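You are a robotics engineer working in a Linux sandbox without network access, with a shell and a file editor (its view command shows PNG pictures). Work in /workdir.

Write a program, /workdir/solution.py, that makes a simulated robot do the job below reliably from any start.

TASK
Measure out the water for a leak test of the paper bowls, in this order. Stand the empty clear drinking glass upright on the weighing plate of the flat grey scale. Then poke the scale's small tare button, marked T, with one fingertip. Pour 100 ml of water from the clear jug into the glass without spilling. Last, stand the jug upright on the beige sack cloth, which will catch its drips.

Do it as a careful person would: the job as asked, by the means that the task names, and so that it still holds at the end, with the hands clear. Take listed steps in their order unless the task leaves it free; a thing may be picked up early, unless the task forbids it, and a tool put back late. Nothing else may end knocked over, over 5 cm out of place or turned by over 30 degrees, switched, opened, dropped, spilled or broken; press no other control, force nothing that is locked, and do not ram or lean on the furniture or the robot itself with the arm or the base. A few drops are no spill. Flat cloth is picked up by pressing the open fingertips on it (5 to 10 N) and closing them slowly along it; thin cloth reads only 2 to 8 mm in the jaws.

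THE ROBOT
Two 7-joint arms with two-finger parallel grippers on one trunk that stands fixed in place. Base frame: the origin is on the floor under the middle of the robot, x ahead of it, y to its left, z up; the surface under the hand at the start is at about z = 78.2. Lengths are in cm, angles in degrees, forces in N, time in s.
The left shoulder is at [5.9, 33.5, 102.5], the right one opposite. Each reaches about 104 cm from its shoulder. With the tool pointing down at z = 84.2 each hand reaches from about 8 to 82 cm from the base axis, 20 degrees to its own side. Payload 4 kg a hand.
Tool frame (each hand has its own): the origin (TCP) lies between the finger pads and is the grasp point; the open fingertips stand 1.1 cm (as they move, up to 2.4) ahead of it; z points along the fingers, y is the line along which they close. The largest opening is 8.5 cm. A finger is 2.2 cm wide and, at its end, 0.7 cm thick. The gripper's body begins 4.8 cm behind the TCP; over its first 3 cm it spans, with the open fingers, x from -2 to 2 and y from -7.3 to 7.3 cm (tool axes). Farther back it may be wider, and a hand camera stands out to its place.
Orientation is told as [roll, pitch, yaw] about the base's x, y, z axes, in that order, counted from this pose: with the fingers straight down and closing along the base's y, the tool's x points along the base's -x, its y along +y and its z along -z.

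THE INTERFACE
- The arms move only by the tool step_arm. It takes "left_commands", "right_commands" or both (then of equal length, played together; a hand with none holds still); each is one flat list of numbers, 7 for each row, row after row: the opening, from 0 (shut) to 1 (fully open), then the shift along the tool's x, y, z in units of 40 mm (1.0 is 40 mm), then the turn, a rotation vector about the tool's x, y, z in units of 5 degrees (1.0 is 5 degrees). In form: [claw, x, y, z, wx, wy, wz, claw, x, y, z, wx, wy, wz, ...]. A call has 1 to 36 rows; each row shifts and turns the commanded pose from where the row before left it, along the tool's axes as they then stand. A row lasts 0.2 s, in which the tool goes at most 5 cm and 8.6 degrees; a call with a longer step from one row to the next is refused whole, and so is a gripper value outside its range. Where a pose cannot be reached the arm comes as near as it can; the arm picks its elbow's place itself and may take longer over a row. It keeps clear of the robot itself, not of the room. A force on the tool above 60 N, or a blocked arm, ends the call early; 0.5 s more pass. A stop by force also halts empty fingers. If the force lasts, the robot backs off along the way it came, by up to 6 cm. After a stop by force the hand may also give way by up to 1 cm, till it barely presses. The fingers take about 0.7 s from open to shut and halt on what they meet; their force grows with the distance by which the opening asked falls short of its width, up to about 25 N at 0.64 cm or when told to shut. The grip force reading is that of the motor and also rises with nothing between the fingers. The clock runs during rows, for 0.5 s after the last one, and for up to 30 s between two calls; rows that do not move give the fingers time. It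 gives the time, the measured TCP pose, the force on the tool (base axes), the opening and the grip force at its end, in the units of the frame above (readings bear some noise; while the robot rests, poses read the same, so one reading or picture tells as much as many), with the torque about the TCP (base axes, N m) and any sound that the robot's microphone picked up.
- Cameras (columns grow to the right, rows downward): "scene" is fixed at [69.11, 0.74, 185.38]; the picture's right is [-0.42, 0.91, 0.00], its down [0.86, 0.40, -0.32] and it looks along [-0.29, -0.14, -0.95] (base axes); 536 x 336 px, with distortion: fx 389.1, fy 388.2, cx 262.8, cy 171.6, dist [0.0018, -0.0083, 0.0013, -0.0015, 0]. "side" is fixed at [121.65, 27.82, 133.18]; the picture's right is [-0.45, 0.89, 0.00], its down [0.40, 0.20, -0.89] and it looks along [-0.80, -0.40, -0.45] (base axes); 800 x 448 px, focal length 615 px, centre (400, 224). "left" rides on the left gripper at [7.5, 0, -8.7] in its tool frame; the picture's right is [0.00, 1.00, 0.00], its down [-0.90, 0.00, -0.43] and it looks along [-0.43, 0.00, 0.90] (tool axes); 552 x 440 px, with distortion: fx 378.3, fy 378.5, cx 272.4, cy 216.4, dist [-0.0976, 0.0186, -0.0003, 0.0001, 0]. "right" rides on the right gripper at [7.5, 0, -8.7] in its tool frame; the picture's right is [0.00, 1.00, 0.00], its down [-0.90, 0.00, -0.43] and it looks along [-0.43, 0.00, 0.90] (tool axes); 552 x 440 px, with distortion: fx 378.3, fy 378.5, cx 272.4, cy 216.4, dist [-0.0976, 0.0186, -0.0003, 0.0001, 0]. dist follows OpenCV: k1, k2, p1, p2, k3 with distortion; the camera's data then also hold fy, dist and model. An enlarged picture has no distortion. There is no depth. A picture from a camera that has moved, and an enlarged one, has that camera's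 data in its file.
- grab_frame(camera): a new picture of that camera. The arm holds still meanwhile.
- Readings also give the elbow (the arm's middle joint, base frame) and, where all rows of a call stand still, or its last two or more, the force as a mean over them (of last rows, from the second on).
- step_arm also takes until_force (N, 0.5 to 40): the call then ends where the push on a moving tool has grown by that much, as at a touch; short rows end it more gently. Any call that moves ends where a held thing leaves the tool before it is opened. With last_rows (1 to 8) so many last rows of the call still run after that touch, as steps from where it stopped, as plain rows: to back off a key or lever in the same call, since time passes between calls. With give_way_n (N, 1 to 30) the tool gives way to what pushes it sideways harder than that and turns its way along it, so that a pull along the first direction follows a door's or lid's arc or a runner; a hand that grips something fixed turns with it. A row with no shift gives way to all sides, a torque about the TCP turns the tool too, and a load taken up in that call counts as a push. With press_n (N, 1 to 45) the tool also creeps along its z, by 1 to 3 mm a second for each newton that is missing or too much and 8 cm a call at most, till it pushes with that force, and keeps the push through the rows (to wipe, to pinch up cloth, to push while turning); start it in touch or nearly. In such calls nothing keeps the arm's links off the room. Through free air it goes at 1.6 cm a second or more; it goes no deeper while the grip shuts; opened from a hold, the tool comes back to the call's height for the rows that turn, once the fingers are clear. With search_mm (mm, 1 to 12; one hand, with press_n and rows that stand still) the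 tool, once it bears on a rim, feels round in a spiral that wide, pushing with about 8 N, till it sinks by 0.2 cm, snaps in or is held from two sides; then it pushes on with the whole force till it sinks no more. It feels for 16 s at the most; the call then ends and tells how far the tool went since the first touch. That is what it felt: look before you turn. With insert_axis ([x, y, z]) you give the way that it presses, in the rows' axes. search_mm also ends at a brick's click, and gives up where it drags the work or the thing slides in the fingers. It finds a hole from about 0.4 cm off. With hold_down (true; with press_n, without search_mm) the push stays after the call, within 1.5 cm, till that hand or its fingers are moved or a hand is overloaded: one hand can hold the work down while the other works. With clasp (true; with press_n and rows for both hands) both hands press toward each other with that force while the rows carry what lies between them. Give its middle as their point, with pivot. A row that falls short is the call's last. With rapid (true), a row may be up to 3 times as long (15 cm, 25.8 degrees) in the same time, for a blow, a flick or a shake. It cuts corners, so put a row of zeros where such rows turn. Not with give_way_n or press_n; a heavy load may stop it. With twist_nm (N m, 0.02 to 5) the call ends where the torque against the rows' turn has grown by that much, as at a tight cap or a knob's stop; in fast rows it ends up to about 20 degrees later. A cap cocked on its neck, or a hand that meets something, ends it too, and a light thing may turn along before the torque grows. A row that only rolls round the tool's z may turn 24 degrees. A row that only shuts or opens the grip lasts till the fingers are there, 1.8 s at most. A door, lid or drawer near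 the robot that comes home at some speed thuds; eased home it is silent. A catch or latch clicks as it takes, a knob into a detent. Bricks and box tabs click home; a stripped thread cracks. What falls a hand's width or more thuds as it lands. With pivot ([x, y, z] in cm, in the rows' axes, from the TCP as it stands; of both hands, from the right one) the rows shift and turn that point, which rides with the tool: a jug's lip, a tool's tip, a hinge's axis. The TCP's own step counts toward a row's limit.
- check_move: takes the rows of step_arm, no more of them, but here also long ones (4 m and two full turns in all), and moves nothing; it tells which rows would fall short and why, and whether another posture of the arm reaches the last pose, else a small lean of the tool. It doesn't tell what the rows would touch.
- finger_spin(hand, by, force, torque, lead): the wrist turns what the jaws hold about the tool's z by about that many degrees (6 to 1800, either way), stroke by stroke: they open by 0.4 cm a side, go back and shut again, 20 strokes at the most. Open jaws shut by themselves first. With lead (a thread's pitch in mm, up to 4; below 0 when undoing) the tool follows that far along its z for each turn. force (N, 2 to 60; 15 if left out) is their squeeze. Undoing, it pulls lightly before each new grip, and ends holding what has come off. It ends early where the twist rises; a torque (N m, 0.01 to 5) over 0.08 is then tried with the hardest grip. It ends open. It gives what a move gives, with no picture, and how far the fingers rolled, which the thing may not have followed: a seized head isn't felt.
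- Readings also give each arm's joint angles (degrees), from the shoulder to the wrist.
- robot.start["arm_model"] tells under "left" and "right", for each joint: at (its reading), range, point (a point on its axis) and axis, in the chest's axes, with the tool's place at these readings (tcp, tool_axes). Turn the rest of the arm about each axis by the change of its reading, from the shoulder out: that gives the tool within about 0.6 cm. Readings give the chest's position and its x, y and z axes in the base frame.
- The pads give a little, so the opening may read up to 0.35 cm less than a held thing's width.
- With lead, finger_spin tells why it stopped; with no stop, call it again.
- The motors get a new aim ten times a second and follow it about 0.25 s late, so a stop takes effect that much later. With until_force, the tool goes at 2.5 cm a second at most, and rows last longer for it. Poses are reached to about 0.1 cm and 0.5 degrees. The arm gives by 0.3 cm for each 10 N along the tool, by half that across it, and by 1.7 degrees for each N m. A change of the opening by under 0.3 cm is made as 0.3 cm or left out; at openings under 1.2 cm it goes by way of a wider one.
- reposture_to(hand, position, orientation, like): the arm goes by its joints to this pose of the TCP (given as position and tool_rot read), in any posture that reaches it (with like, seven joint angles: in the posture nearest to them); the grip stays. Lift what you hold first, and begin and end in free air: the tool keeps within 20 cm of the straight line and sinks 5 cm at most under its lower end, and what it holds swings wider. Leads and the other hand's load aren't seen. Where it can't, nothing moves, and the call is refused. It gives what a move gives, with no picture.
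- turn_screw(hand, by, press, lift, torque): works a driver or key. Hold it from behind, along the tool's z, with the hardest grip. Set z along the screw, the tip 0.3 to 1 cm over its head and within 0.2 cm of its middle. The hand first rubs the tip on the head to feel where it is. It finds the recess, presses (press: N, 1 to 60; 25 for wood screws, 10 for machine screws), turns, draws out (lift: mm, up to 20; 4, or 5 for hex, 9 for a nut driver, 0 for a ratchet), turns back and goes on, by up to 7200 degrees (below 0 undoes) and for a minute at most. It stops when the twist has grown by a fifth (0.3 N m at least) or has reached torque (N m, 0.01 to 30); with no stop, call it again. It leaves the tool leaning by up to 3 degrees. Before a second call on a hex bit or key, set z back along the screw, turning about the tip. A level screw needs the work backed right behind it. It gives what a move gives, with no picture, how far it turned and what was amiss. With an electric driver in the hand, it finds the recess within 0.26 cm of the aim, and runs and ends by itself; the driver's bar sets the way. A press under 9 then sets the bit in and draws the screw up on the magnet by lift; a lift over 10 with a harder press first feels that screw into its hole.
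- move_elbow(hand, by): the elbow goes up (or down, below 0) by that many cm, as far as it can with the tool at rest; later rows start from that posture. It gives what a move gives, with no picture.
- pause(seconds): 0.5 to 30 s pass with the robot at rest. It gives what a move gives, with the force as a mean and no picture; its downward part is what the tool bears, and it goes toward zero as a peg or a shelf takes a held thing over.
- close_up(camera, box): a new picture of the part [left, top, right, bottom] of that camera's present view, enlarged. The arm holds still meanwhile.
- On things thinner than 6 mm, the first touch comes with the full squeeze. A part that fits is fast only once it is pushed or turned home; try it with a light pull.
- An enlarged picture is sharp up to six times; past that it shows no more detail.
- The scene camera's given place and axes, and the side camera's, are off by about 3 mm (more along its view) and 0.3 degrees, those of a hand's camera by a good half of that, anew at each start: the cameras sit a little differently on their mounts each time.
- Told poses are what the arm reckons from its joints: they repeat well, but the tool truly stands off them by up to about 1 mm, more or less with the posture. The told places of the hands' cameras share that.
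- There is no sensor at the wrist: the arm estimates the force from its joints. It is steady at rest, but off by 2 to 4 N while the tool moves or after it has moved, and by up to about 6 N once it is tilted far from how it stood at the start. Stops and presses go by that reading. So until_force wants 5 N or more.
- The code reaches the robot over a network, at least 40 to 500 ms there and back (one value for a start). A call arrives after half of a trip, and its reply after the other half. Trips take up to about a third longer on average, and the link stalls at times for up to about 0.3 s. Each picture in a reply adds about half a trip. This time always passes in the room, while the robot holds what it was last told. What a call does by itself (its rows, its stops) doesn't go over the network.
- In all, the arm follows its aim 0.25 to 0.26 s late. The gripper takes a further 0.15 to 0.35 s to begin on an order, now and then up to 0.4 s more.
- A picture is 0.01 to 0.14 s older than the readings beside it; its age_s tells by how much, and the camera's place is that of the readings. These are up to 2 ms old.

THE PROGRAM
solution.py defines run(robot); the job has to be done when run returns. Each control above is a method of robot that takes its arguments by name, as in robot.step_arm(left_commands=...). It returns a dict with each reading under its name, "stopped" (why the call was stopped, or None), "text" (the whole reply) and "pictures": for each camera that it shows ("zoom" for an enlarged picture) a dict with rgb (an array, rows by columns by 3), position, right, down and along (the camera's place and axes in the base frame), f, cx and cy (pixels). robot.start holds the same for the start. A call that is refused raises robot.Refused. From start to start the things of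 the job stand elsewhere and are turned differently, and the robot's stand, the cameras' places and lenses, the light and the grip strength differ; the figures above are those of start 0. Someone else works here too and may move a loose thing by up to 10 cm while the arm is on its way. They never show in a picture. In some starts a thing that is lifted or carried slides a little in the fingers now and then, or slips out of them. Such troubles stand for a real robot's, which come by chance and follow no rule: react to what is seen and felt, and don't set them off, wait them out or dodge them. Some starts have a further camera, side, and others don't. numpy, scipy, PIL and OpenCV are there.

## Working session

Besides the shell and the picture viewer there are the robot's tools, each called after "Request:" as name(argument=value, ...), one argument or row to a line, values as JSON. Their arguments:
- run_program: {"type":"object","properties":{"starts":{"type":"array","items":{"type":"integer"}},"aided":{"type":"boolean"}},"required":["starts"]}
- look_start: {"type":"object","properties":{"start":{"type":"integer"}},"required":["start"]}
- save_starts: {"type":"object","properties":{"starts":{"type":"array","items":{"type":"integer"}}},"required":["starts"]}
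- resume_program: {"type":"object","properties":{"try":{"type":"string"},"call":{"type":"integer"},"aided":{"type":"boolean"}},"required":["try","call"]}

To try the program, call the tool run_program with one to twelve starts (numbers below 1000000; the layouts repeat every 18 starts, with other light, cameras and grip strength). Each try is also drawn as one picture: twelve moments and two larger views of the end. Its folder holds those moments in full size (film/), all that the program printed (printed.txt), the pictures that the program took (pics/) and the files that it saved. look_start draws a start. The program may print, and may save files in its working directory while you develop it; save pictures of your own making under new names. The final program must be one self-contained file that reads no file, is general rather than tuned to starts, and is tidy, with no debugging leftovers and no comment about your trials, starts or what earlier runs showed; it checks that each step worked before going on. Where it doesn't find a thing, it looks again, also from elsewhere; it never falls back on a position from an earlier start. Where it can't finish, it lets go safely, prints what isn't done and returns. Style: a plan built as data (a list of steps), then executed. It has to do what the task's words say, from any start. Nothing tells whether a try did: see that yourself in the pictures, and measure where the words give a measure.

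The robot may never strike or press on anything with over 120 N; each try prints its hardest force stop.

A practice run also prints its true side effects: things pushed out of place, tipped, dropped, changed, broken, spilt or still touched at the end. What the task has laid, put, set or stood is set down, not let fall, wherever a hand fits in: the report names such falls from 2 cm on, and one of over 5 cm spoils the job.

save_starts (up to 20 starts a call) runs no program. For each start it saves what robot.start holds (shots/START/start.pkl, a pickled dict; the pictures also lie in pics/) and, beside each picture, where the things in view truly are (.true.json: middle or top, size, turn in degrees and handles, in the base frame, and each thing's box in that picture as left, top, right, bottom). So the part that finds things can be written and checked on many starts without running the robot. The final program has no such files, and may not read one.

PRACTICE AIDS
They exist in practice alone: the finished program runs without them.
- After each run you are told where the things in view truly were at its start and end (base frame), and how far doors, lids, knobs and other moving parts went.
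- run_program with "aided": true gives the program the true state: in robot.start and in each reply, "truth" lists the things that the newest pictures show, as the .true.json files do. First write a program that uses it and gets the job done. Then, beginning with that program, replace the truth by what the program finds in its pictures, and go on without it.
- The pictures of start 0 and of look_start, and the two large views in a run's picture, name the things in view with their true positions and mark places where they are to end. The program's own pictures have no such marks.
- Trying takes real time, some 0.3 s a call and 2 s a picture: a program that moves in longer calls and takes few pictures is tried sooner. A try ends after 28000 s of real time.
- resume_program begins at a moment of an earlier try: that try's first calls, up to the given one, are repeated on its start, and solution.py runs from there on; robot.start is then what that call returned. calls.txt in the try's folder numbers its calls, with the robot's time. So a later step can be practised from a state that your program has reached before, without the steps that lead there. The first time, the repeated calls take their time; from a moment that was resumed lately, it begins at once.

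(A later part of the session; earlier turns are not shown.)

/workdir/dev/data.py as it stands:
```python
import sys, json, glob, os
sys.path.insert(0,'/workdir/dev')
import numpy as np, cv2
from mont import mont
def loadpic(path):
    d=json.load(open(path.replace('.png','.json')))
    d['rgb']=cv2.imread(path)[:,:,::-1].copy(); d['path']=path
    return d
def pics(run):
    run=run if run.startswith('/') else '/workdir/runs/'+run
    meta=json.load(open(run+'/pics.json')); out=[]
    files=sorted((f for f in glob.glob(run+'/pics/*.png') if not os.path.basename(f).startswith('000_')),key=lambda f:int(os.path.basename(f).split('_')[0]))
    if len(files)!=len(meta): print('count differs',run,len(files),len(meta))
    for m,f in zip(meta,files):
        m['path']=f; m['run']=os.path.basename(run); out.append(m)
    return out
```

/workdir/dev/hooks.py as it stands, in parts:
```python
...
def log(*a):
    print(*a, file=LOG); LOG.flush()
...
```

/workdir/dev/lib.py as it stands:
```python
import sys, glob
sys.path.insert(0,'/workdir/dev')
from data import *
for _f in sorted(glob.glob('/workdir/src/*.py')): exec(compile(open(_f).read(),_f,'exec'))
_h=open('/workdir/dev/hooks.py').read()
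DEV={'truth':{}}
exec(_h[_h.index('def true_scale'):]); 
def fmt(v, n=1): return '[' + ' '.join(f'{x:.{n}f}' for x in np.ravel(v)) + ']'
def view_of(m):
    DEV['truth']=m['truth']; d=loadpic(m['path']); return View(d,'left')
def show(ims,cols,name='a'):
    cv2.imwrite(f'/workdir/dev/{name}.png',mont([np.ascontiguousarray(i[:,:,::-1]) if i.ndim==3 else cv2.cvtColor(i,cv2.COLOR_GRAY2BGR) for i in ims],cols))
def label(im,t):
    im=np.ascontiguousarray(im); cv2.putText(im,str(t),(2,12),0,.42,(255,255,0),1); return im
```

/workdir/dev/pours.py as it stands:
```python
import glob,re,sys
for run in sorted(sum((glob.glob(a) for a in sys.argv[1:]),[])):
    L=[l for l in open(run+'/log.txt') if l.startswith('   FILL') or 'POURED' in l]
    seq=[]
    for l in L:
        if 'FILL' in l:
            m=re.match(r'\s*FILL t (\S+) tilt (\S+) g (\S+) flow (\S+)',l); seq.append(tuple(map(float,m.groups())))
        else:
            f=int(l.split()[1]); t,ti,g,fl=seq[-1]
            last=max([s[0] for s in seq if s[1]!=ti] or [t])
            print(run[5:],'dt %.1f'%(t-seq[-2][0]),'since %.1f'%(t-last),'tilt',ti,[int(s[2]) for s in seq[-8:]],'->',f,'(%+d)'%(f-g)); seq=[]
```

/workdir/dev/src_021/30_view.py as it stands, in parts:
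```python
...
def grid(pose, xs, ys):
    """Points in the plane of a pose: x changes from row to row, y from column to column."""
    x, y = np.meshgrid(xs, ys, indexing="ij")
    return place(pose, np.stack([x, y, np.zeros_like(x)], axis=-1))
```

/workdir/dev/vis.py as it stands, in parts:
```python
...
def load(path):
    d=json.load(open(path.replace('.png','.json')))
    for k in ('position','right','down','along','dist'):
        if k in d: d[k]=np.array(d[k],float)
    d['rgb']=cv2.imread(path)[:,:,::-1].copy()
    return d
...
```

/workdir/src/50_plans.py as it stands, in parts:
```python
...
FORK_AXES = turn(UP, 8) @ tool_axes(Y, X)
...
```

Request:
run_program(
  starts=[216,217,218,219,220,221,222,223,224,225,226,227],
  aided=true,
)

```text
start 216: the program ran to its end; ended at 352 s after 303 calls; force stops 0; side effects: none; picture: runs/030_start216/film.png
truly, at the start (base frame, cm): tumbler middle [42.0, 24.6, 82.8], turned 173.0 degrees; kitchen scale pan top [43.3, 0.0, 80.0], turned -90.0 degrees; kitchen scale tare button middle [32.9, -5.5, 80.1], slid to -0.0 (shut 0.0, open 0.2); water jug middle [41.0, -31.9, 88.7], turned 174.0 degrees; sack cloth middle [80.7, -25.9, 79.0], its own corners [[69.3, 5.0, 78.3], [54.2, -39.8, 78.5], [91.3, -57.5, 79.4], [107.5, -9.9, 78.8]], 94% lying open; kitchen scale middle [41.5, 0.0, 79.1], turned -90.0 degrees; paper offcut middle [61.3, 21.8, 78.7], turned -89.0 degrees; paper offcut middle [64.6, 19.4, 78.5], turned -86.0 degrees; paper offcut middle [60.2, 27.3, 78.5], turned -90.0 degrees; long paper trimming middle [63.6, 26.0, 79.2], its own corners [[56.8, 31.6, 79.0], [60.0, 27.0, 79.6], [71.0, 21.0, 78.5], [57.9, 32.5, 78.9]], 100% lying open; paper offcut middle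 [65.1, 23.7, 78.7], turned -90.0 degrees; paper offcut middle [62.4, 28.0, 78.7], turned -90.0 degrees; paper offcut middle [63.4, 27.4, 78.9], turned -89.0 degrees; paper offcut middle [62.0, 31.6, 80.9], turned -99.0 degrees; paper offcut middle [70.4, 26.3, 80.6], turned -90.0 degrees; paper offcut middle [61.6, 32.9, 78.4], turned -90.0 degrees
truly, at the end (base frame, cm): tumbler middle [43.5, -0.1, 84.6], turned 173.0 degrees; kitchen scale pan top [43.3, 0.0, 80.0], turned -90.0 degrees; kitchen scale tare button middle [32.9, -5.5, 80.1], slid to -0.0 (shut 0.0, open 0.2); water jug middle [79.1, -21.9, 88.8], turned -59.0 degrees; sack cloth middle [80.4, -26.1, 78.8], its own corners [[69.3, 5.1, 78.3], [53.6, -41.2, 78.5], [91.3, -57.4, 79.6], [107.6, -9.9, 78.8]], 97% lying open; kitchen scale middle [41.5, 0.0, 79.1], turned -90.0 degrees
truly, parts that move: kitchen scale tare button slides from 0 (shut) to 2 (open) mm: -0 at the start, -0 to 0.9 on the way, -0 at the end
Trouble (turn the jug's handle to the hand): the right hand did not get there: stopped in row 31 (right hand): the force on the tool changed by as much as was asked; the commanded pose now lies on the row's line, as far along as the tool got
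Trouble (turn the jug's handle to the hand): the right hand did not get there: stopped in row 6 (right hand): the force on the tool changed by as much as was asked; the commanded pose now lies on the row's line, as far along as the tool got
Done: the scale shows 98 g.

start 217: the program ran to its end; ended at 292 s after 265 calls; force stops 0; side effects: none; picture: runs/030_start217/film.png
truly, at the start (base frame, cm): tumbler middle [37.8, 26.5, 82.8], turned -150.0 degrees; kitchen scale pan top [43.3, 5.0, 80.0], turned -90.0 degrees; kitchen scale tare button middle [32.9, -0.5, 80.1], slid to -0.0 (shut 0.0, open 0.2); water jug middle [41.4, -17.9, 88.7], turned -164.0 degrees; sack cloth middle [80.7, -20.9, 79.0], its own corners [[69.3, 10.0, 78.3], [54.2, -34.8, 78.5], [91.3, -52.5, 79.4], [107.5, -4.9, 78.8]], 94% lying open; kitchen scale middle [41.5, 5.0, 79.1], turned -90.0 degrees; paper offcut middle [61.3, 26.8, 78.7], turned -89.0 degrees; paper offcut middle [60.2, 32.3, 78.5], turned -90.0 degrees; paper offcut middle [64.6, 24.4, 78.5], turned -86.0 degrees; long paper trimming middle [63.6, 31.0, 79.2], its own corners [[56.8, 36.6, 79.0], [60.0, 32.0, 79.6], [71.0, 26.0, 78.5], [57.9, 37.5, 78.9]], 100% lying open; paper offcut middle [65.1, 28.7, 78.7], turned -90.0 degrees; paper offcut middle [62.4, 33.0, 78.7], turned -90.0 degrees; paper offcut middle [62.0, 36.6, 80.9], turned -99.0 degrees; paper offcut middle [63.4, 32.4, 78.9], turned -89.0 degrees
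truly, at the end (base frame, cm): tumbler middle [43.6, 4.9, 84.6], turned -150.0 degrees; kitchen scale pan top [43.3, 5.0, 80.0], turned -90.0 degrees; kitchen scale tare button middle [32.9, -0.5, 80.1], slid to -0.0 (shut 0.0, open 0.2); water jug middle [77.2, -20.1, 88.8], turned -57.0 degrees; sack cloth middle [80.4, -21.1, 78.8], its own corners [[69.3, 10.1, 78.3], [53.6, -36.2, 78.5], [91.3, -52.4, 79.6], [107.6, -4.9, 78.8]], 96% lying open; kitchen scale middle [41.5, 5.0, 79.1], turned -90.0 degrees
truly, parts that move: kitchen scale tare button slides from 0 (shut) to 2 (open) mm: -0 at the start, -0 to 2 on the way, -0 at the end
Done: the scale shows 97 g.

start 218: the program ran to its end; ended at 334 s after 218 calls; force stops 0; side effects: none; picture: runs/030_start218/film.png
truly, at the start (base frame, cm): tumbler middle [51.9, 21.3, 82.8], turned 93.0 degrees; kitchen scale pan top [48.3, 5.0, 80.0], turned -90.0 degrees; kitchen scale tare button middle [37.9, -0.5, 80.1], slid to -0.0 (shut 0.0, open 0.2); water jug middle [40.5, -30.1, 88.7], turned -4.0 degrees; sack cloth middle [85.7, -20.9, 79.0], its own corners [[74.3, 10.0, 78.3], [59.2, -34.9, 78.5], [96.3, -52.5, 79.4], [112.5, -4.9, 78.8]], 94% lying open; kitchen scale middle [46.5, 5.0, 79.1], turned -90.0 degrees
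truly, at the end (base frame, cm): tumbler middle [48.3, 5.3, 84.6], turned 93.0 degrees; kitchen scale pan top [48.3, 5.0, 80.0], turned -90.0 degrees; kitchen scale tare button middle [37.9, -0.5, 80.1], slid to -0.0 (shut 0.0, open 0.2); water jug middle [81.1, -18.0, 88.8], turned -59.0 degrees; sack cloth middle [85.4, -21.1, 78.8], its own corners [[74.3, 10.1, 78.3], [58.7, -36.2, 78.5], [96.3, -52.4, 79.6], [112.6, -4.9, 78.8]], 96% lying open; kitchen scale middle [46.5, 5.0, 79.1], turned -90.0 degrees
truly, parts that move: kitchen scale tare button slides from 0 (shut) to 2 (open) mm: -0 at the start, -0 to 2 on the way, -0 at the end
Not done: the glass holds 109 ml of water instead of 100.

start 219: the program ran to its end; ended at 315 s after 231 calls; force stops 0; side effects: none; picture: runs/030_start219/film.png
truly, at the start (base frame, cm): tumbler middle [30.0, 43.5, 82.8], turned -149.0 degrees; kitchen scale pan top [38.3, 0.0, 80.0], turned -90.0 degrees; kitchen scale tare button middle [27.9, -5.5, 80.1], slid to -0.0 (shut 0.0, open 0.2); water jug middle [34.0, -34.0, 88.7], turned -35.0 degrees; sack cloth middle [75.7, -25.9, 79.0], its own corners [[64.3, 5.0, 78.3], [49.2, -39.8, 78.5], [86.3, -57.5, 79.4], [102.5, -9.9, 78.8]], 94% lying open; paper offcut middle [56.3, 21.8, 78.7], turned -89.0 degrees; paper offcut middle [55.2, 27.3, 78.5], turned -90.0 degrees; long paper trimming middle [58.6, 26.0, 79.2], its own corners [[51.8, 31.6, 79.0], [55.0, 27.0, 79.6], [66.0, 21.0, 78.5], [52.9, 32.5, 78.9]], 100% lying open; paper offcut middle [57.0, 31.6, 80.9], turned -99.0 degrees; paper offcut middle [59.6, 19.4, 78.5], turned -86.0 degrees; paper offcut middle [57.4, 28.0, 78.7], turned -90.0 degrees; paper offcut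 middle [60.1, 23.7, 78.7], turned -90.0 degrees; paper offcut middle [58.4, 27.4, 78.9], turned -89.0 degrees; kitchen scale middle [36.5, 0.0, 79.1], turned -90.0 degrees; paper offcut middle [65.4, 26.3, 80.6], turned -90.0 degrees; paper offcut middle [56.6, 32.9, 78.4], turned -90.0 degrees
truly, at the end (base frame, cm): tumbler middle [38.2, -0.1, 84.6], turned -151.0 degrees; kitchen scale pan top [38.3, 0.0, 80.0], turned -90.0 degrees; kitchen scale tare button middle [27.9, -5.5, 80.1], slid to -0.0 (shut 0.0, open 0.2); water jug middle [73.3, -19.6, 88.8], turned -57.0 degrees; sack cloth middle [75.4, -26.1, 78.8], its own corners [[64.3, 5.1, 78.3], [48.7, -41.3, 78.5], [86.3, -57.4, 79.6], [102.6, -10.0, 78.8]], 96% lying open; kitchen scale middle [36.5, 0.0, 79.1], turned -90.0 degrees
truly, parts that move: kitchen scale tare button slides from 0 (shut) to 2 (open) mm: -0 at the start, -0 to 2 on the way, -0 at the end
Done: the scale shows 104 g.

start 220: the program ran to its end; ended at 287 s after 268 calls; force stops 0; side effects: none; picture: runs/030_start220/film.png
truly, at the start (base frame, cm): tumbler middle [39.1, 35.5, 82.8], turned 33.0 degrees; kitchen scale pan top [43.3, 5.0, 80.0], turned -90.0 degrees; kitchen scale tare button middle [32.9, -0.5, 80.1], slid to -0.0 (shut 0.0, open 0.2); water jug middle [44.7, -25.9, 88.7], turned -88.0 degrees; sack cloth middle [80.7, -20.9, 79.0], its own corners [[69.3, 10.1, 78.3], [54.2, -34.8, 78.5], [91.3, -52.5, 79.4], [107.5, -4.9, 78.8]], 94% lying open; kitchen scale middle [41.5, 5.0, 79.1], turned -90.0 degrees
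truly, at the end (base frame, cm): tumbler middle [43.4, 4.8, 84.6], turned 33.0 degrees; kitchen scale pan top [43.3, 5.0, 80.0], turned -90.0 degrees; kitchen scale tare button middle [32.9, -0.5, 80.1], slid to -0.0 (shut 0.0, open 0.2); water jug middle [77.0, -19.8, 88.8], turned -58.0 degrees; sack cloth middle [80.4, -21.1, 78.8], its own corners [[69.3, 10.1, 78.3], [53.6, -36.2, 78.5], [91.3, -52.4, 79.6], [107.6, -4.9, 78.8]], 96% lying open; kitchen scale middle [41.5, 5.0, 79.1], turned -90.0 degrees
truly, parts that move: kitchen scale tare button slides from 0 (shut) to 2 (open) mm: -0 at the start, -0 to 2 on the way, -0 at the end
Done: the scale shows 102 g.

start 221: the program ran to its end; ended at 317 s after 270 calls; force stops 0; side effects: none; picture: runs/030_start221/film.png
truly, at the start (base frame, cm): tumbler middle [44.8, 24.3, 82.8], turned 146.0 degrees; kitchen scale pan top [43.3, 5.0, 80.0], turned -90.0 degrees; kitchen scale tare button middle [32.9, -0.5, 80.1], slid to -0.0 (shut 0.0, open 0.2); water jug middle [45.5, -37.7, 88.7], turned 87.0 degrees; sack cloth middle [80.7, -20.9, 79.0], its own corners [[69.3, 10.0, 78.3], [54.2, -34.8, 78.5], [91.3, -52.5, 79.4], [107.5, -4.9, 78.8]], 94% lying open; kitchen scale middle [41.5, 5.0, 79.1], turned -90.0 degrees
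truly, at the end (base frame, cm): tumbler middle [43.5, 5.2, 84.6], turned 150.0 degrees; kitchen scale pan top [43.3, 5.0, 80.0], turned -90.0 degrees; kitchen scale tare button middle [32.9, -0.5, 80.1], slid to -0.0 (shut 0.0, open 0.2); water jug middle [76.9, -18.2, 88.8], turned -58.0 degrees; sack cloth middle [80.4, -21.1, 78.8], its own corners [[69.3, 10.1, 78.3], [53.6, -36.2, 78.5], [91.3, -52.4, 79.6], [107.6, -4.9, 78.8]], 96% lying open; kitchen scale middle [41.5, 5.0, 79.1], turned -90.0 degrees
truly, parts that move: kitchen scale tare button slides from 0 (shut) to 2 (open) mm: -0 at the start, -0 to 2 on the way, -0 at the end
Done: the scale shows 103 g.

start 222: the program ran to its end; ended at 277 s after 255 calls; force stops 0; side effects: none; picture: runs/030_start222/film.png
truly, at the start (base frame, cm): tumbler middle [46.4, 24.0, 82.8], turned 112.0 degrees; kitchen scale pan top [43.3, 5.0, 80.0], turned -90.0 degrees; kitchen scale tare button middle [32.9, -0.5, 80.1], slid to -0.0 (shut 0.0, open 0.2); water jug middle [39.4, -30.1, 88.7], turned -47.0 degrees; sack cloth middle [80.7, -20.9, 79.0], its own corners [[69.3, 10.0, 78.3], [54.2, -34.8, 78.5], [91.3, -52.5, 79.4], [107.5, -4.9, 78.8]], 94% lying open; kitchen scale middle [41.5, 5.0, 79.1], turned -90.0 degrees; paper offcut middle [61.3, 26.8, 78.7], turned -89.0 degrees; paper offcut middle [64.6, 24.4, 78.5], turned -86.0 degrees; paper offcut middle [60.2, 32.3, 78.5], turned -90.0 degrees; paper offcut middle [65.1, 28.7, 78.7], turned -90.0 degrees; long paper trimming middle [63.6, 31.0, 79.2], its own corners [[56.8, 36.6, 79.0], [60.0, 32.0, 79.6], [71.0, 26.0, 78.5], [57.9, 37.5, 78.9]], 100% lying open; paper offcut middle [62.4, 33.0, 78.7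], turned -90.0 degrees; paper offcut middle [63.4, 32.4, 78.9], turned -89.0 degrees; paper offcut middle [62.0, 36.6, 80.9], turned -99.0 degrees; paper offcut middle [70.4, 31.3, 80.6], turned -90.0 degrees
truly, at the end (base frame, cm): tumbler middle [43.3, 5.2, 84.6], turned 111.0 degrees; kitchen scale pan top [43.3, 5.0, 80.0], turned -90.0 degrees; kitchen scale tare button middle [32.9, -0.5, 80.1], slid to -0.0 (shut 0.0, open 0.2); water jug middle [77.4, -20.3, 88.8], turned -60.0 degrees; sack cloth middle [80.4, -21.1, 78.8], its own corners [[69.3, 10.0, 78.3], [53.6, -36.2, 78.5], [91.3, -52.4, 79.5], [107.6, -4.9, 78.8]], 96% lying open; kitchen scale middle [41.5, 5.0, 79.1], turned -90.0 degrees
truly, parts that move: kitchen scale tare button slides from 0 (shut) to 2 (open) mm: -0 at the start, -0 to 2 on the way, -0 at the end
Trouble (stand the glass on the weighing plate): the glass is not where it was
Done: the scale shows 101 g.

start 223: the program ran to its end; ended at 327 s after 261 calls; force stops 0; side effects: none; picture: runs/030_start223/film.png
truly, at the start (base frame, cm): tumbler middle [34.9, 16.6, 82.8], turned -98.0 degrees; kitchen scale pan top [38.3, 0.0, 80.0], turned -90.0 degrees; kitchen scale tare button middle [27.9, -5.5, 80.1], slid to -0.0 (shut 0.0, open 0.2); water jug middle [35.5, -30.8, 88.7], turned 165.0 degrees; sack cloth middle [75.7, -25.9, 79.0], its own corners [[64.3, 5.1, 78.3], [49.2, -39.8, 78.5], [86.3, -57.5, 79.4], [102.5, -9.9, 78.8]], 94% lying open; kitchen scale middle [36.5, 0.0, 79.1], turned -90.0 degrees
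truly, at the end (base frame, cm): tumbler middle [38.1, -0.5, 84.6], turned -103.0 degrees; kitchen scale pan top [38.3, 0.0, 80.0], turned -90.0 degrees; kitchen scale tare button middle [27.9, -5.5, 80.1], slid to -0.0 (shut 0.0, open 0.2); water jug middle [72.3, -23.5, 88.8], turned -59.0 degrees; sack cloth middle [75.4, -26.1, 78.8], its own corners [[64.3, 5.1, 78.3], [48.6, -41.2, 78.5], [86.3, -57.4, 79.6], [102.6, -9.9, 78.8]], 96% lying open; kitchen scale middle [36.5, 0.0, 79.1], turned -90.0 degrees
truly, parts that move: kitchen scale tare button slides from 0 (shut) to 2 (open) mm: -0 at the start, -0 to 2 on the way, -0 at the end
Done: the scale shows 101 g.

start 224: the program ran to its end; ended at 333 s after 284 calls; force stops 0; side effects: none; picture: runs/030_start224/film.png
truly, at the start (base frame, cm): tumbler middle [42.9, 42.5, 82.8], turned -32.0 degrees; kitchen scale pan top [43.3, 5.0, 80.0], turned -90.0 degrees; kitchen scale tare button middle [32.9, -0.5, 80.1], slid to -0.0 (shut 0.0, open 0.2); water jug middle [37.8, -29.1, 88.7], turned 132.0 degrees; sack cloth middle [80.7, -20.9, 79.0], its own corners [[69.3, 10.0, 78.3], [54.2, -34.8, 78.5], [91.3, -52.5, 79.4], [107.5, -4.9, 78.8]], 94% lying open; kitchen scale middle [41.5, 5.0, 79.1], turned -90.0 degrees
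truly, at the end (base frame, cm): tumbler middle [43.3, 4.8, 84.6], turned -28.0 degrees; kitchen scale pan top [43.3, 5.0, 80.0], turned -90.0 degrees; kitchen scale tare button middle [32.9, -0.5, 80.1], slid to -0.0 (shut 0.0, open 0.2); water jug middle [77.0, -17.9, 88.8], turned -57.0 degrees; sack cloth middle [80.4, -21.1, 78.8], its own corners [[69.4, 10.1, 78.3], [53.7, -36.2, 78.5], [91.3, -52.4, 79.6], [107.6, -4.9, 78.8]], 96% lying open; kitchen scale middle [41.5, 5.0, 79.1], turned -90.0 degrees
truly, parts that move: kitchen scale tare button slides from 0 (shut) to 2 (open) mm: -0 at the start, -0 to 2 on the way, -0 at the end
Trouble (stand the glass on the weighing plate): the glass is not where it was
Done: the scale shows 101 g.

start 225: the program ran to its end; ended at 316 s after 289 calls; force stops 0; side effects: none; picture: runs/030_start225/film.png
truly, at the start (base frame, cm): tumbler middle [38.5, 23.1, 82.8], turned 91.0 degrees; kitchen scale pan top [48.3, 5.0, 80.0], turned -90.0 degrees; kitchen scale tare button middle [37.9, -0.5, 80.1], slid to -0.0 (shut 0.0, open 0.2); water jug middle [48.5, -16.9, 88.7], turned 17.0 degrees; sack cloth middle [85.7, -20.9, 79.0], its own corners [[74.3, 10.0, 78.3], [59.2, -34.9, 78.5], [96.3, -52.5, 79.4], [112.5, -4.9, 78.8]], 94% lying open; kitchen scale middle [46.5, 5.0, 79.1], turned -90.0 degrees; paper offcut middle [66.3, 26.8, 78.7], turned -89.0 degrees; paper offcut middle [65.2, 32.3, 78.5], turned -90.0 degrees
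truly, at the end (base frame, cm): tumbler middle [48.5, 5.2, 84.6], turned 91.0 degrees; kitchen scale pan top [48.3, 5.0, 80.0], turned -90.0 degrees; kitchen scale tare button middle [37.9, -0.5, 80.1], slid to -0.0 (shut 0.0, open 0.2); water jug middle [82.9, -17.9, 88.8], turned -73.0 degrees; sack cloth middle [85.4, -21.1, 78.8], its own corners [[74.3, 10.1, 78.3], [58.6, -36.3, 78.5], [96.3, -52.4, 79.6], [112.6, -4.9, 78.8]], 97% lying open; kitchen scale middle [46.5, 5.0, 79.1], turned -90.0 degrees
truly, parts that move: kitchen scale tare button slides from 0 (shut) to 2 (open) mm: -0 at the start, -0 to 2 on the way, -0 at the end
Trouble (turn the jug's handle to the hand): the right hand did not get there: stopped in row 3 (right hand): the force on the tool changed by as much as was asked; the commanded pose now lies on the row's line, as far along as the tool got
Done: the scale shows 100 g.

start 226: the program ran to its end; ended at 330 s after 275 calls; force stops 0; side effects: none; picture: runs/030_start226/film.png
truly, at the start (base frame, cm): tumbler middle [34.0, 35.2, 82.8], turned -155.0 degrees; kitchen scale pan top [43.3, 10.0, 80.0], turned -90.0 degrees; kitchen scale tare button middle [32.9, 4.5, 80.1], slid to -0.0 (shut 0.0, open 0.2); water jug middle [46.6, -32.0, 88.7], turned 96.0 degrees; sack cloth middle [80.7, -15.9, 79.0], its own corners [[69.3, 15.1, 78.3], [54.2, -29.8, 78.5], [91.3, -47.5, 79.4], [107.5, 0.1, 78.8]], 94% lying open; kitchen scale middle [41.5, 10.0, 79.1], turned -90.0 degrees
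truly, at the end (base frame, cm): tumbler middle [43.4, 9.9, 84.6], turned -154.0 degrees; kitchen scale pan top [43.3, 10.0, 80.0], turned -90.0 degrees; kitchen scale tare button middle [32.9, 4.5, 80.1], slid to -0.0 (shut 0.0, open 0.2); water jug middle [75.7, -15.5, 88.8], turned -43.0 degrees; sack cloth middle [80.4, -16.0, 78.8], its own corners [[69.3, 15.1, 78.3], [53.7, -31.1, 78.5], [91.3, -47.4, 79.6], [107.6, 0.1, 78.8]], 96% lying open; kitchen scale middle [41.5, 10.0, 79.1], turned -90.0 degrees
truly, parts that move: kitchen scale tare button slides from 0 (shut) to 2 (open) mm: -0 at the start, -0 to 2 on the way, -0 at the end
Done: the scale shows 101 g.

start 227: the program ran to its end; ended at 408 s after 228 calls; force stops 0; side effects: none; picture: runs/030_start227/film.png
truly, at the start (base frame, cm): tumbler middle [35.1, 44.2, 82.8], turned -56.0 degrees; kitchen scale pan top [38.3, 10.0, 80.0], turned -90.0 degrees; kitchen scale tare button middle [27.9, 4.5, 80.1], slid to -0.0 (shut 0.0, open 0.2); water jug middle [33.8, -25.2, 88.7], turned -3.0 degrees; sack cloth middle [75.7, -15.9, 79.0], its own corners [[64.3, 15.1, 78.3], [49.2, -29.8, 78.5], [86.3, -47.5, 79.4], [102.5, 0.1, 78.8]], 94% lying open; kitchen scale middle [36.5, 10.0, 79.1], turned -90.0 degrees; paper offcut middle [56.3, 31.8, 78.7], turned -89.0 degrees; paper offcut middle [55.2, 37.3, 78.5], turned -90.0 degrees; paper offcut middle [57.0, 41.6, 80.9], turned -99.0 degrees
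truly, at the end (base frame, cm): tumbler middle [38.6, 9.9, 84.6], turned -56.0 degrees; kitchen scale pan top [38.3, 10.0, 80.0], turned -90.0 degrees; kitchen scale tare button middle [27.9, 4.5, 80.1], slid to -0.0 (shut 0.0, open 0.2); water jug middle [71.7, -15.8, 88.8], turned -45.0 degrees; sack cloth middle [75.4, -16.1, 78.8], its own corners [[64.3, 15.1, 78.3], [48.6, -31.1, 78.5], [86.3, -47.4, 79.5], [102.6, 0.1, 78.8]], 96% lying open; kitchen scale middle [36.5, 10.0, 79.1], turned -90.0 degrees
truly, parts that move: kitchen scale tare button slides from 0 (shut) to 2 (open) mm: -0 at the start, -0 to 2 on the way, -0 at the end
Trouble (pour 100 ml into the glass): the jug has slid in the fingers
Done: the scale shows 101 g.
```

```bash
cd /workdir; python3 dev/pours.py 'runs/030_*'; for s in 218 219 221 217 227; do echo; echo $s; grep -h "FILL" runs/030_start$s/log.txt | awk '$7>0{printf "%.1f/%.2f/%s ",$3,$5,$7}' ; done; echo; grep -B12 -A8 TROUBLE runs/030_start227/log.txt | cut -c1-250; grep " tare" runs/030_start216/log.txt | cut -c1-220
```

```text
030_start216 dt 1.0 since 4.7 tilt 71.24 [82, 84, 85, 87, 92, 95, 98, 100] -> 98 (-2)
030_start217 dt 1.0 since 1.0 tilt 72.08 [91, 94, 92, 93, 94, 95, 96, 98] -> 97 (-1)
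030_start218 dt 1.7 since 3.3 tilt 71.8 [89, 90, 92, 93, 95, 96, 98, 105] -> 109 (+4)
030_start219 dt 1.6 since 5.9 tilt 71.65 [90, 91, 93, 94, 96, 98, 100, 102] -> 104 (+2)
030_start220 dt 0.8 since 3.6 tilt 71.72 [92, 92, 92, 92, 92, 94, 97, 100] -> 102 (+2)
030_start221 dt 1.1 since 2.2 tilt 71.78 [94, 95, 96, 98, 99, 99, 100, 102] -> 103 (+1)
030_start222 dt 1.0 since 2.1 tilt 71.68 [91, 92, 91, 91, 91, 92, 93, 98] -> 101 (+3)
030_start223 dt 1.3 since 1.3 tilt 71.42 [94, 95, 97, 98, 99, 100, 101, 102] -> 101 (-1)
030_start224 dt 1.1 since 2.1 tilt 71.6 [96, 97, 98, 99, 99, 100, 101, 102] -> 101 (-1)
030_start225 dt 1.1 since 1.1 tilt 71.83 [95, 96, 97, 98, 99, 100, 101, 102] -> 100 (-2)
030_start226 dt 1.2 since 1.2 tilt 71.79 [96, 97, 98, 99, 100, 101, 101, 102] -> 101 (-1)
030_start227 dt 1.8 since 3.4 tilt 71.02 [91, 93, 95, 97, 98, 99, 101, 102] -> 101 (-1)

218
230.4/69.00/2 232.0/69.48/14 233.7/69.48/25 235.4/69.48/34 237.2/69.48/40 238.8/69.68/43 240.5/69.68/44 242.2/70.21/46 243.9/70.21/53 245.5/70.32/58 247.1/70.32/60 248.7/70.72/64 250.4/70.72/73 252.1/70.72/79 253.7/70.72/81 255.4/70.84/83 257.1/70.84/84 258.7/71.02/85 260.4/71.02/87 262.1/71.07/88 263.8/71.07/90 265.5/71.07/91 267.2/71.18/92 269.0/71.18/89 270.7/71.58/90 272.4/71.58/92 274.1/71.58/93 275.7/71.69/95 277.5/71.69/96 279.1/71.80/98 280.8/71.80/105 
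219
216.9/69.00/5 218.4/69.17/10 219.9/69.17/16 221.3/69.29/21 222.7/69.29/25 224.1/69.51/26 225.8/69.51/28 227.3/69.96/31 228.8/69.96/37 230.3/70.08/41 231.8/70.08/48 233.2/70.08/53 234.7/70.19/55 236.2/70.19/57 237.7/70.62/59 239.2/70.62/65 240.6/70.62/69 242.1/70.62/71 243.6/70.77/73 245.0/70.77/74 246.5/71.02/75 248.0/71.02/74 249.4/71.49/75 250.9/71.49/80 252.4/71.49/84 253.9/71.49/88 255.5/71.49/90 256.9/71.49/91 258.3/71.55/93 259.9/71.55/94 261.3/71.65/96 262.7/71.65/98 264.2/71.65/100 265.8/71.65/102 
221
227.1/69.00/11 228.2/69.05/15 229.2/69.05/18 230.3/69.25/20 231.4/69.25/22 232.4/69.63/23 233.5/69.63/28 234.6/69.89/32 235.7/69.89/37 236.7/70.00/41 237.8/70.00/44 238.9/70.20/45 240.0/70.20/50 241.1/70.47/54 242.1/70.47/55 243.2/70.79/57 244.3/70.79/63 245.3/70.83/66 246.4/70.83/68 247.6/70.98/70 248.6/70.98/75 249.7/70.98/79 250.8/70.98/81 251.9/70.98/82 253.0/71.08/83 254.1/71.08/85 255.2/71.13/86 256.4/71.13/87 257.6/71.23/88 258.6/71.23/86 259.7/71.51/86 260.8/71.51/88 261.9/71.59/91 263.0/71.59/93 264.1/71.59/94 265.2/71.59/95 266.3/71.66/96 267.4/71.66/98 268.5/71.66/99 269.6/71.66/99 270.7/71.78/100 271.8/71.78/102 
217
208.8/69.00/3 209.8/69.43/5 210.8/69.43/9 211.8/69.66/12 212.7/69.66/17 213.7/69.76/20 214.7/69.76/22 215.7/69.95/24 216.7/69.95/26 217.6/70.31/29 218.6/70.31/31 219.6/70.62/33 220.6/70.62/39 221.5/70.74/44 222.5/70.74/50 223.5/70.74/54 224.4/70.74/57 225.4/70.74/60 226.4/70.85/61 227.3/70.85/62 228.3/71.17/63 229.3/71.17/65 230.2/71.49/68 231.2/71.49/69 232.2/71.66/71 233.2/71.66/76 234.2/71.66/81 235.2/71.66/84 236.2/71.66/86 237.2/71.66/87 238.2/71.66/89 239.2/71.66/90 240.2/71.66/91 241.2/71.72/94 242.2/71.72/92 243.2/71.84/93 244.1/71.84/94 245.1/72.02/95 246.1/72.02/96 247.1/72.08/98 
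227
309.8/69.00/4 311.6/69.35/17 313.4/69.35/27 315.1/69.35/32 316.8/69.59/36 318.5/69.59/44 320.2/69.59/50 322.0/69.77/54 323.7/70.10/56 325.5/70.10/62 327.2/70.21/66 328.9/70.21/69 330.6/70.42/71 332.2/70.42/76 333.9/70.42/79 335.6/70.51/81 337.3/70.51/83 338.9/70.61/85 340.6/70.61/86 342.3/70.76/88 344.1/70.76/91 345.8/70.76/93 347.6/70.76/95 349.4/70.81/97 351.0/70.81/98 352.8/70.91/99 354.4/71.02/101 356.2/71.02/102 
63 close_up left pour>weigh
   EYE read_display 0 err=0.09
64 check_move every row is in reach
   !! MOVED water jug [33.7, -25.4, 92.5] -> [59.1, 11.8, 92.3] 8.0 1
65 step_arm pour>carry_jug>go r t161.7 [63.5 13.3 94.7] [-90 -0 -172] F [-2.3 -1.6 -11.0] w 8.03 g 0.0 q [4 75 -26 58 -72 72 39]  
   !! MOVED water jug [59.1, 11.8, 92.3] -> [59.3, 11.7, 92.9] 8.0 1
66 step_arm pour>carry_jug>go r t162.9 [63.6 13.2 95.4] [-90 -0 -172] F [-2.4 -2.4 -12.7] w 8.03 g 0.0 q [3 75 -26 58 -72 71 38]  
   !! MOVED water jug [59.3, 11.7, 92.9] -> [57.8, 11.6, 95.2] 8.0 26
67 step_arm pour>tip_jug>go r t166.5 [60.7 13.0 99.3] [-88 24 -171] F [-1.5 -2.8 -13.8] w 8.07 g 0.0 q [2 67 -28 68 -72 68 64]  
68 grab_frame left pour>measure_hold>see_jug
69 close_up left pour>measure_hold>see_jug
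   EYE follow_jug [-0.27 0.83 0.55][-0.1 0.3 -1.9] lip [-0.52 1.03 0.46] guess [-0.22 0.57 0.42][-0.6 1.0 -7.3] truehold [0.07 -0.29 -0.16][-0.5 7.3 1.1] true [60.3 11.8 84.8] ypr [8.0 -25.2 -0.8] strength=0.28 seen=0.77
   TROUBLE the jug has slid in the fingers
   !! MOVED water jug [57.8, 11.6, 95.2] -> [59.2, 11.6, 92.8] 8.0 1
70 step_arm give_up_jug r t171.4 [63.4 13.2 95.3] [-90 0 -171] F [-0.9 -1.8 -12.4] w 8.11 g 0.0 q [4 74 -26 58 -72 72 38]  
   !! MOVED water jug [59.2, 11.6, 92.8] -> [54.8, -4.4, 93.2] -12.0 2
71 step_arm give_up_jug r t179.6 [59.3 -4.4 95.7] [-89 0 168] F [-3.4 1.0 -13.9] w 8.11 g 0.1 q [-19 61 -27 100 -86 65 69]  
   !! MOVED water jug [54.8, -4.4, 93.2] -> [45.3, -17.5, 93.8] -17.0 1
72 step_arm give_up_jug r t187.7 [49.8 -18.0 96.2] [-89 0 164] F [0.0 0.2 -11.7] w 8.15 g 0.0 q [-38 56 -21 118 -78 73 79]  
   !! MOVED water jug [45.3, -17.5, 93.8] -> [33.7, -25.5, 94.1] -9.0 2
73 step_arm give_up_jug r t194.2 [38.2 -25.3 96.6] [-89 0 172] F [-1.1 -1.1 -11.5] w 8.15 g 0.0 q [-50 54 -14 122 -55 82 80]  
31 reposture_to tare>begin>swing l t70.0 [33.2 -1.3 112.4] [12 -0 -1] F [0.5 -0.2 0.7] w 8.52 g 0.1 q [60 24 7 62 4 103 128]  
33 step_arm tare>go l t71.9 [33.1 -1.1 92.2] [12 0 -0] F [0.6 1.7 1.0] w 8.52 g 0.1 q [61 31 7 90 4 70 125]  
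34 grab_frame left tare
35 step_arm tare>go l t73.2 [32.8 -1.4 83.2] [12 0 -0] F [0.1 2.5 -1.0] w 8.52 g 0.1 q [60 38 6 96 4 56 123]  
36 step_arm tare l t76.0 [32.7 -1.4 82.1] [12 -0 -0] F [-0.4 0.1 4.0] w 8.56 g 0.7 q [61 39 7 97 3 54 123] stopped in row 11 (left hand): the force on the tool changed by as much as was asked; the commanded pose now lies
37 step_arm tare>go l t78.1 [32.8 -1.2 94.1] [12 0 -0] F [-2.1 2.8 0.0] w 8.52 g 0.0 q [61 30 7 88 4 72 124]  
40 grab_frame left tare>watch_scale
41 close_up left tare>weigh
```

```bash
cd /workdir; for r in 030_start216 030_start225 029_start208; do echo $r; grep -B7 -A3 "TROUBLE the right hand" runs/$r/log.txt | grep -v "EYE\|grab" | cut -c1-150; done
```

```text
030_start216
54 step_arm turn_jug>go r t99.6 [42.6 -36.7 95.5] [0 0 173] F [0.1 1.4 0.8] w 4.32 g 0.0 q [7 14 16 109 -4 58 4]  
55 step_arm turn_jug>grip r t101.3 [42.7 -36.7 95.6] [0 0 173] F [3.4 0.1 0.3] w 0.64 g 22.8 q [7 14 16 109 -4 58 3]  
   INHAND jug dz -0.07 tilt 0 foot 78.2
56 step_arm turn_jug>go r t103.1 [42.6 -36.6 97.2] [-0 -0 173] F [0.7 -0.9 -14.2] w 0.76 g 22.3 q [7 13 16 107 -4 61 3]  
   INHAND jug dz -0.34 tilt 3 foot 79.3
57 step_arm turn_jug>go r t110.0 [47.6 -27.5 97.3] [0 0 -107] F [0.7 0.5 -13.9] w 0.64 g 23.1 q [5 19 -3 98 1 63 65] stopped in row 31 (right hand): t
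   INHAND jug dz -1.24 tilt 4 foot 78.2
   TROUBLE the right hand did not get there: stopped in row 31 (right hand): the force on the tool changed by as much as was asked; the commanded pose
58 step_arm leave_wall r t112.3 [47.6 -27.5 96.5] [-1 0 -106] F [1.3 0.6 -8.9] w 0.56 g 22.5 q [4 20 -3 98 0 63 66] stopped in row 8 (right hand): the
   INHAND jug dz -1.00 tilt 1 foot 78.2
59 step_arm leave_wall>grip r t114.7 [47.5 -27.5 96.6] [-2 1 -106] F [0.1 2.1 -0.7] w 3.4 g 0.1 q [4 21 -4 97 0 64 66]  
--
75 step_arm turn_jug>go r t141.6 [47.8 -27.2 95.5] [0 0 78] F [-0.1 0.0 2.0] w 4.2 g 0.0 q [12 21 6 99 -2 61 -107]  
76 step_arm turn_jug>grip r t143.2 [47.8 -27.1 95.5] [-1 0 78] F [0.2 1.8 1.7] w 0.68 g 22.7 q [12 20 6 100 -2 60 -108]  
   INHAND jug dz 0.03 tilt 0 foot 78.2
77 step_arm turn_jug>go r t145.2 [47.9 -27.3 97.4] [0 -0 79] F [0.7 0.6 -13.8] w 0.8 g 22.6 q [12 20 6 96 -2 64 -106]  
   INHAND jug dz -0.26 tilt 3 foot 79.4
78 step_arm turn_jug>go r t146.9 [47.8 -25.8 97.3] [1 -0 92] F [0.1 0.4 -13.2] w 0.68 g 23.0 q [12 20 3 96 -1 65 -96] stopped in row 6 (right hand): t
   INHAND jug dz -1.01 tilt 3 foot 78.5
   TROUBLE the right hand did not get there: stopped in row 6 (right hand): the force on the tool changed by as much as was asked; the commanded pose 
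79 step_arm leave_wall r t149.4 [47.9 -25.7 96.3] [1 -0 92] F [0.7 1.1 -8.0] w 0.64 g 23.1 q [12 21 3 96 -2 64 -96] stopped in row 8 (right hand): the
   INHAND jug dz -0.78 tilt 0 foot 78.2
80 step_arm leave_wall>grip r t151.4 [47.9 -25.7 96.3] [1 0 92] F [1.9 0.9 1.8] w 3.44 g 0.0 q [12 21 3 96 -1 64 -96]  
030_start225
54 step_arm turn_jug>go r t99.2 [45.2 -13.3 95.5] [0 -0 -165] F [2.2 -0.3 0.6] w 4.22 g 0.0 q [22 23 -7 95 3 62 -14]  
55 step_arm turn_jug>grip r t100.8 [45.1 -13.2 95.5] [-1 -0 -165] F [-1.1 2.1 0.2] w 0.61 g 20.4 q [21 23 -7 95 2 62 -14]  
   INHAND jug dz -0.05 tilt 0 foot 78.2
56 step_arm turn_jug>go r t103.0 [45.4 -13.0 97.9] [0 1 -165] F [-0.3 2.8 1.7] w 0.61 g 11.6 q [23 22 -6 93 3 65 -15]  
   INHAND jug dz -2.26 tilt 2 foot 78.1
57 step_arm turn_jug>go r t104.6 [45.2 -13.3 97.8] [1 1 -166] F [0.4 -1.0 -3.2] w 0.38 g 18.1 q [23 21 -6 93 4 65 -16] stopped in row 3 (right hand): 
   INHAND jug dz -2.24 tilt 2 foot 78.0
   TROUBLE the right hand did not get there: stopped in row 3 (right hand): the force on the tool changed by as much as was asked; the commanded pose 
58 step_arm leave_wall r t106.5 [45.2 -13.1 97.6] [1 1 -166] F [-0.1 0.3 -3.8] w 0.38 g 18.4 q [23 21 -6 94 4 65 -17] stopped in row 7 (right hand): t
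   INHAND jug dz -1.99 tilt 2 foot 78.0
59 step_arm leave_wall>grip r t108.2 [45.3 -13.3 97.7] [1 1 -166] F [1.2 -1.7 -1.3] w 3.39 g 0.0 q [23 21 -6 94 4 65 -16]  
029_start208
   INHAND jug dz -0.10 tilt 0 foot 78.2
59 step_arm turn_jug>go r t112.7 [42.5 -34.6 97.2] [0 -0 -83] F [-1.0 1.2 -14.8] w 0.78 g 32.5 q [-5 12 -3 107 1 60 99]  
   INHAND jug dz -0.31 tilt 3 foot 79.3
60 step_arm turn_jug>go r t120.5 [38.8 -17.3 97.1] [1 0 -83] F [0.6 0.3 -12.8] w 0.78 g 32.6 q [15 13 -13 107 4 60 68]  
   INHAND jug dz -0.33 tilt 3 foot 79.2
61 step_arm turn_jug>go r t122.8 [38.9 -14.8 97.2] [0 0 -107] F [-1.2 0.0 -13.8] w 0.71 g 32.8 q [20 14 -11 105 3 61 41] stopped in row 8 (right hand)
   INHAND jug dz -0.65 tilt 3 foot 78.8
   TROUBLE the right hand did not get there: stopped in row 8 (right hand): the force on the tool changed by as much as was asked; the commanded pose 
62 step_arm leave_wall r t124.8 [38.9 -14.8 95.9] [1 1 -107] F [-6.3 -2.0 5.7] w 0.65 g 32.7 q [20 15 -11 107 3 58 41]  
   INHAND jug dz -0.41 tilt 0 foot 78.2
63 step_arm leave_wall>grip r t127.2 [38.9 -14.8 95.9] [1 1 -107] F [-1.0 0.6 -1.0] w 3.44 g 0.1 q [20 15 -11 107 3 58 40]  
```

```bash
cd /workdir/dev; cat > x.py <<'E'
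from lib import *
import re
import matplotlib; matplotlib.use('Agg'); import matplotlib.pyplot as plt
runs=sys.argv[1:]
fig,ax=plt.subplots(len(runs),1,figsize=(12,2.6*len(runs)))
for a,r in zip(ax,runs):
    ms=[m for m in json.load(open(f'/workdir/runs/{r}/pics.json')) if 'fill' in m['who']]
    L=[tuple(map(float,re.match(r'\s*FILL t (\S+) tilt (\S+) g (\S+) flow (\S+)',l).groups())) for l in open(f'/workdir/runs/{r}/log.txt') if l.startswith('   FILL')]
    L=np.array(L)
    T=np.array([m['clock'] for m in ms]); R=[np.array(m['right'][1]) for m in ms]
    act=np.array([math.degrees(math.acos((x@FORK_AXES.T)[2,2])) for x in R])
    k=L[:,1]>=68; kk=T>=L[k,0][0]-.1
    off=np.median(np.interp(L[k,0],T,act)-L[k,1])
    a.plot(L[k,0],L[k,1],'b.-'); a.plot(T[kk],act[kk]-off,'r.-'); a.set_title(r); a.grid()
    b=a.twinx(); b.plot(L[k,0][1:],np.diff(L[k,2])/np.diff(L[k,0]),'g.-')
plt.tight_layout(); plt.savefig('a.png',dpi=80)
E
python3 x.py 030_start218 030_start219 030_start221 028_start208 029_start215; cd ..; grep -h "turn_jug>grip" runs/0[23]*/log.txt | awk '{for(i=1;i<=NF;i++) if($i=="w" && $(i+1)<1) printf "%s ",$(i+3)}'; echo; grep "turn_jug\|INHAND jug" runs/030_start225/log.txt | grep -v "grab\|close\|check" | tail -12 | cut -c1-150
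```

```text
24.8 36.2 30.6 34.8 23.6 20.7 43.1 32.7 27.9 23.8 24.1 32.2 44.1 36.8 34.9 20.9 38.7 24.7 39.6 39.2 29.9 29.8 35.0 40.3 32.8 43.0 40.4 24.2 39.8 32.2 33.1 33.5 45.0 23.1 22.8 22.7 22.8 40.4 30.0 38.7 34.8 23.4 37.5 20.4 20.8 38.8 
76 step_arm turn_jug>grip r t130.0 [44.4 -13.2 95.6] [-1 0 -157] F [0.3 -0.3 0.0] w 0.64 g 20.8 q [22 22 -6 97 2 61 -6]  
   INHAND jug dz -0.06 tilt 0 foot 78.2
77 step_arm turn_jug>go r t131.8 [44.5 -13.3 97.2] [-0 0 -157] F [1.7 -1.4 -15.1] w 0.77 g 20.7 q [22 21 -6 95 2 64 -6]  
   INHAND jug dz -0.38 tilt 4 foot 79.1
78 step_arm turn_jug>go r t136.4 [48.0 -17.1 97.5] [0 1 155] F [1.8 0.8 -14.4] w 0.77 g 21.1 q [25 22 5 92 -1 65 -45]  
   INHAND jug dz -0.35 tilt 3 foot 79.4
79 step_arm turn_jug>leave_wall r t138.6 [48.0 -17.0 95.6] [1 1 155] F [5.0 -0.1 -2.0] w 0.67 g 20.5 q [25 24 5 94 -1 63 -45]  
   INHAND jug dz -0.12 tilt 0 foot 78.2
80 step_arm turn_jug>leave_wall>grip r t140.8 [47.9 -17.0 95.7] [1 1 155] F [2.4 -0.3 -1.5] w 3.39 g 0.0 q [25 24 5 94 -0 63 -46]  
81 step_arm turn_jug>leave_wall r t143.0 [47.9 -17.2 103.2] [0 1 155] F [0.6 1.6 0.4] w 3.39 g 0.0 q [25 20 5 85 -1 75 -45]  
82 step_arm turn_jug>leave_wall>rise r t144.2 [47.9 -17.2 113.0] [0 1 155] F [1.1 -1.1 -1.7] w 3.39 g 0.0 q [24 18 5 69 -1 93 -45]  
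83 step_arm turn_jug>leave_wall>grip r t146.2 [48.0 -17.2 113.0] [0 1 155] F [1.1 -1.2 -1.6] w 8.51 g 0.2 q [24 18 5 69 -1 93 -45]  Traceback (most recent call last):
  File "/workdir/dev/x.py", line 3, in <module>
    import matplotlib; matplotlib.use('Agg'); import matplotlib.pyplot as plt
    ^^^^^^^^^^^^^^^^^
ModuleNotFoundError: No module named 'matplotlib'
```

View /workdir/dev/a.png

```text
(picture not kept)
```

```bash
cd /workdir/dev; cat > tilts.py <<'E'
from lib import *
import re
for r in sys.argv[1:]:
    ms=[m for m in json.load(open(f'/workdir/runs/{r}/pics.json')) if 'fill' in m['who']]
    L=np.array([tuple(map(float,re.match(r'\s*FILL t (\S+) tilt (\S+) g (\S+) flow (\S+)',l).groups())) for l in open(f'/workdir/runs/{r}/log.txt') if l.startswith('   FILL')])
    T=np.array([m['clock'] for m in ms]); R=[np.array(m['right'][1]) for m in ms]
    act=np.array([math.degrees(math.acos((x@FORK_AXES.T)[2,2])) for x in R])
    k=L[:,2]>55; A=np.interp(L[k,0],T,act)
    off=np.median(A-L[k,1])
    print(r,'(cmd/meas/g)',' '.join(f'{l[1]-70:.2f}/{a-off-70:.2f}/{l[2]:.0f}' for l,a in zip(L[k],A)))
E
python3 tilts.py 030_start218 030_start219 030_start221 028_start208 029_start215 030_start222 030_start220
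```

```text
030_start218 (cmd/meas/g) 0.32/0.32/58 0.32/0.32/60 0.72/1.07/64 0.72/1.07/73 0.72/1.07/79 0.72/1.07/81 0.84/1.07/83 0.84/1.07/84 1.02/1.07/85 1.02/1.07/87 1.07/1.07/88 1.07/1.07/90 1.07/1.07/91 1.18/1.07/92 1.18/1.07/89 1.58/1.53/90 1.58/1.53/92 1.58/1.53/93 1.69/1.53/95 1.69/1.53/96 1.80/2.14/98 1.80/2.14/105
030_start219 (cmd/meas/g) 0.19/0.33/57 0.62/0.77/59 0.62/0.77/65 0.62/0.77/69 0.62/0.77/71 0.77/0.77/73 0.77/0.77/74 1.02/0.77/75 1.02/0.77/74 1.49/1.30/75 1.49/1.30/80 1.49/1.30/84 1.49/1.30/88 1.49/1.30/90 1.49/1.30/91 1.55/1.30/93 1.55/1.30/94 1.65/1.74/96 1.65/1.74/98 1.65/1.74/100 1.65/1.74/102
030_start221 (cmd/meas/g) 0.79/0.73/57 0.79/0.73/63 0.83/0.73/66 0.83/0.83/68 0.98/1.13/70 0.98/1.13/75 0.98/1.13/79 0.98/1.13/81 0.98/1.13/82 1.08/1.13/83 1.08/1.13/85 1.13/1.13/86 1.13/1.13/87 1.23/1.13/88 1.23/1.13/86 1.51/1.52/86 1.51/1.52/88 1.59/1.52/91 1.59/1.52/93 1.59/1.53/94 1.59/1.52/95 1.66/1.52/96 1.66/1.52/98 1.66/1.52/99 1.66/1.52/99 1.78/1.90/100 1.78/1.91/102
028_start208 (cmd/meas/g) 0.37/0.40/56 0.37/0.40/61 0.53/0.40/65 0.53/0.40/69 0.53/0.40/72 0.53/0.40/75 0.53/0.40/77 0.53/0.40/78 0.66/0.40/79 0.66/0.40/80 0.84/0.90/80 0.84/0.90/83 0.90/0.90/87 0.90/0.90/89 0.90/0.90/90 0.90/0.90/91 0.90/0.90/92 0.90/0.90/93 0.90/0.90/95 0.90/0.90/95 0.90/0.90/96 0.99/0.90/97 0.99/0.90/98 0.99/0.90/96 1.19/0.90/95 1.19/0.90/96 1.33/1.09/97 1.33/1.09/97 1.42/1.59/97 1.42/1.50/99 1.42/1.50/102
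029_start215 (cmd/meas/g) 0.43/0.47/61 0.43/0.57/66 0.47/0.57/68 0.47/0.57/70 0.75/0.81/72 0.75/0.81/77 0.75/0.81/80 0.75/0.90/82 0.86/0.90/83 0.86/0.90/85 0.93/0.81/86 0.93/0.90/87 1.05/0.80/89 1.05/0.81/90 1.14/1.14/87 1.14/1.14/90 1.28/1.14/91 1.28/1.14/93 1.28/1.14/94 1.34/1.14/96 1.34/1.14/97 1.34/1.14/98 1.41/1.14/98 1.41/1.14/98 1.55/1.78/98 1.55/1.68/102
030_start222 (cmd/meas/g) 0.60/0.75/56 0.60/0.76/61 0.60/0.76/65 0.60/0.76/68 0.60/0.76/71 0.60/0.76/72 0.74/0.76/73 0.74/0.76/74 0.99/0.66/75 0.99/0.76/76 1.22/1.23/77 1.22/1.22/80 1.27/1.22/84 1.27/1.22/87 1.27/1.22/90 1.27/1.22/91 1.27/1.22/92 1.33/1.22/91 1.33/1.22/91 1.56/1.12/91 1.56/1.22/92 1.68/1.91/93 1.68/1.80/98
030_start220 (cmd/meas/g) 0.57/0.19/56 0.57/0.19/59 0.64/0.20/60 0.64/0.20/61 0.64/0.20/62 1.05/0.70/63 1.05/1.11/66 1.05/1.11/72 1.05/1.11/75 1.05/1.11/79 1.05/1.11/81 1.05/1.11/84 1.05/1.11/86 1.05/1.11/88 1.05/1.11/89 1.05/1.11/90 1.05/1.11/91 1.09/1.11/91 1.09/1.11/92 1.09/1.11/93 1.18/1.11/94 1.18/1.11/91 1.40/1.01/91 1.40/1.11/92 1.40/1.11/92 1.54/1.11/92 1.54/1.11/92 1.72/1.86/92 1.72/1.72/94 1.72/1.72/97 1.72/1.72/100
```

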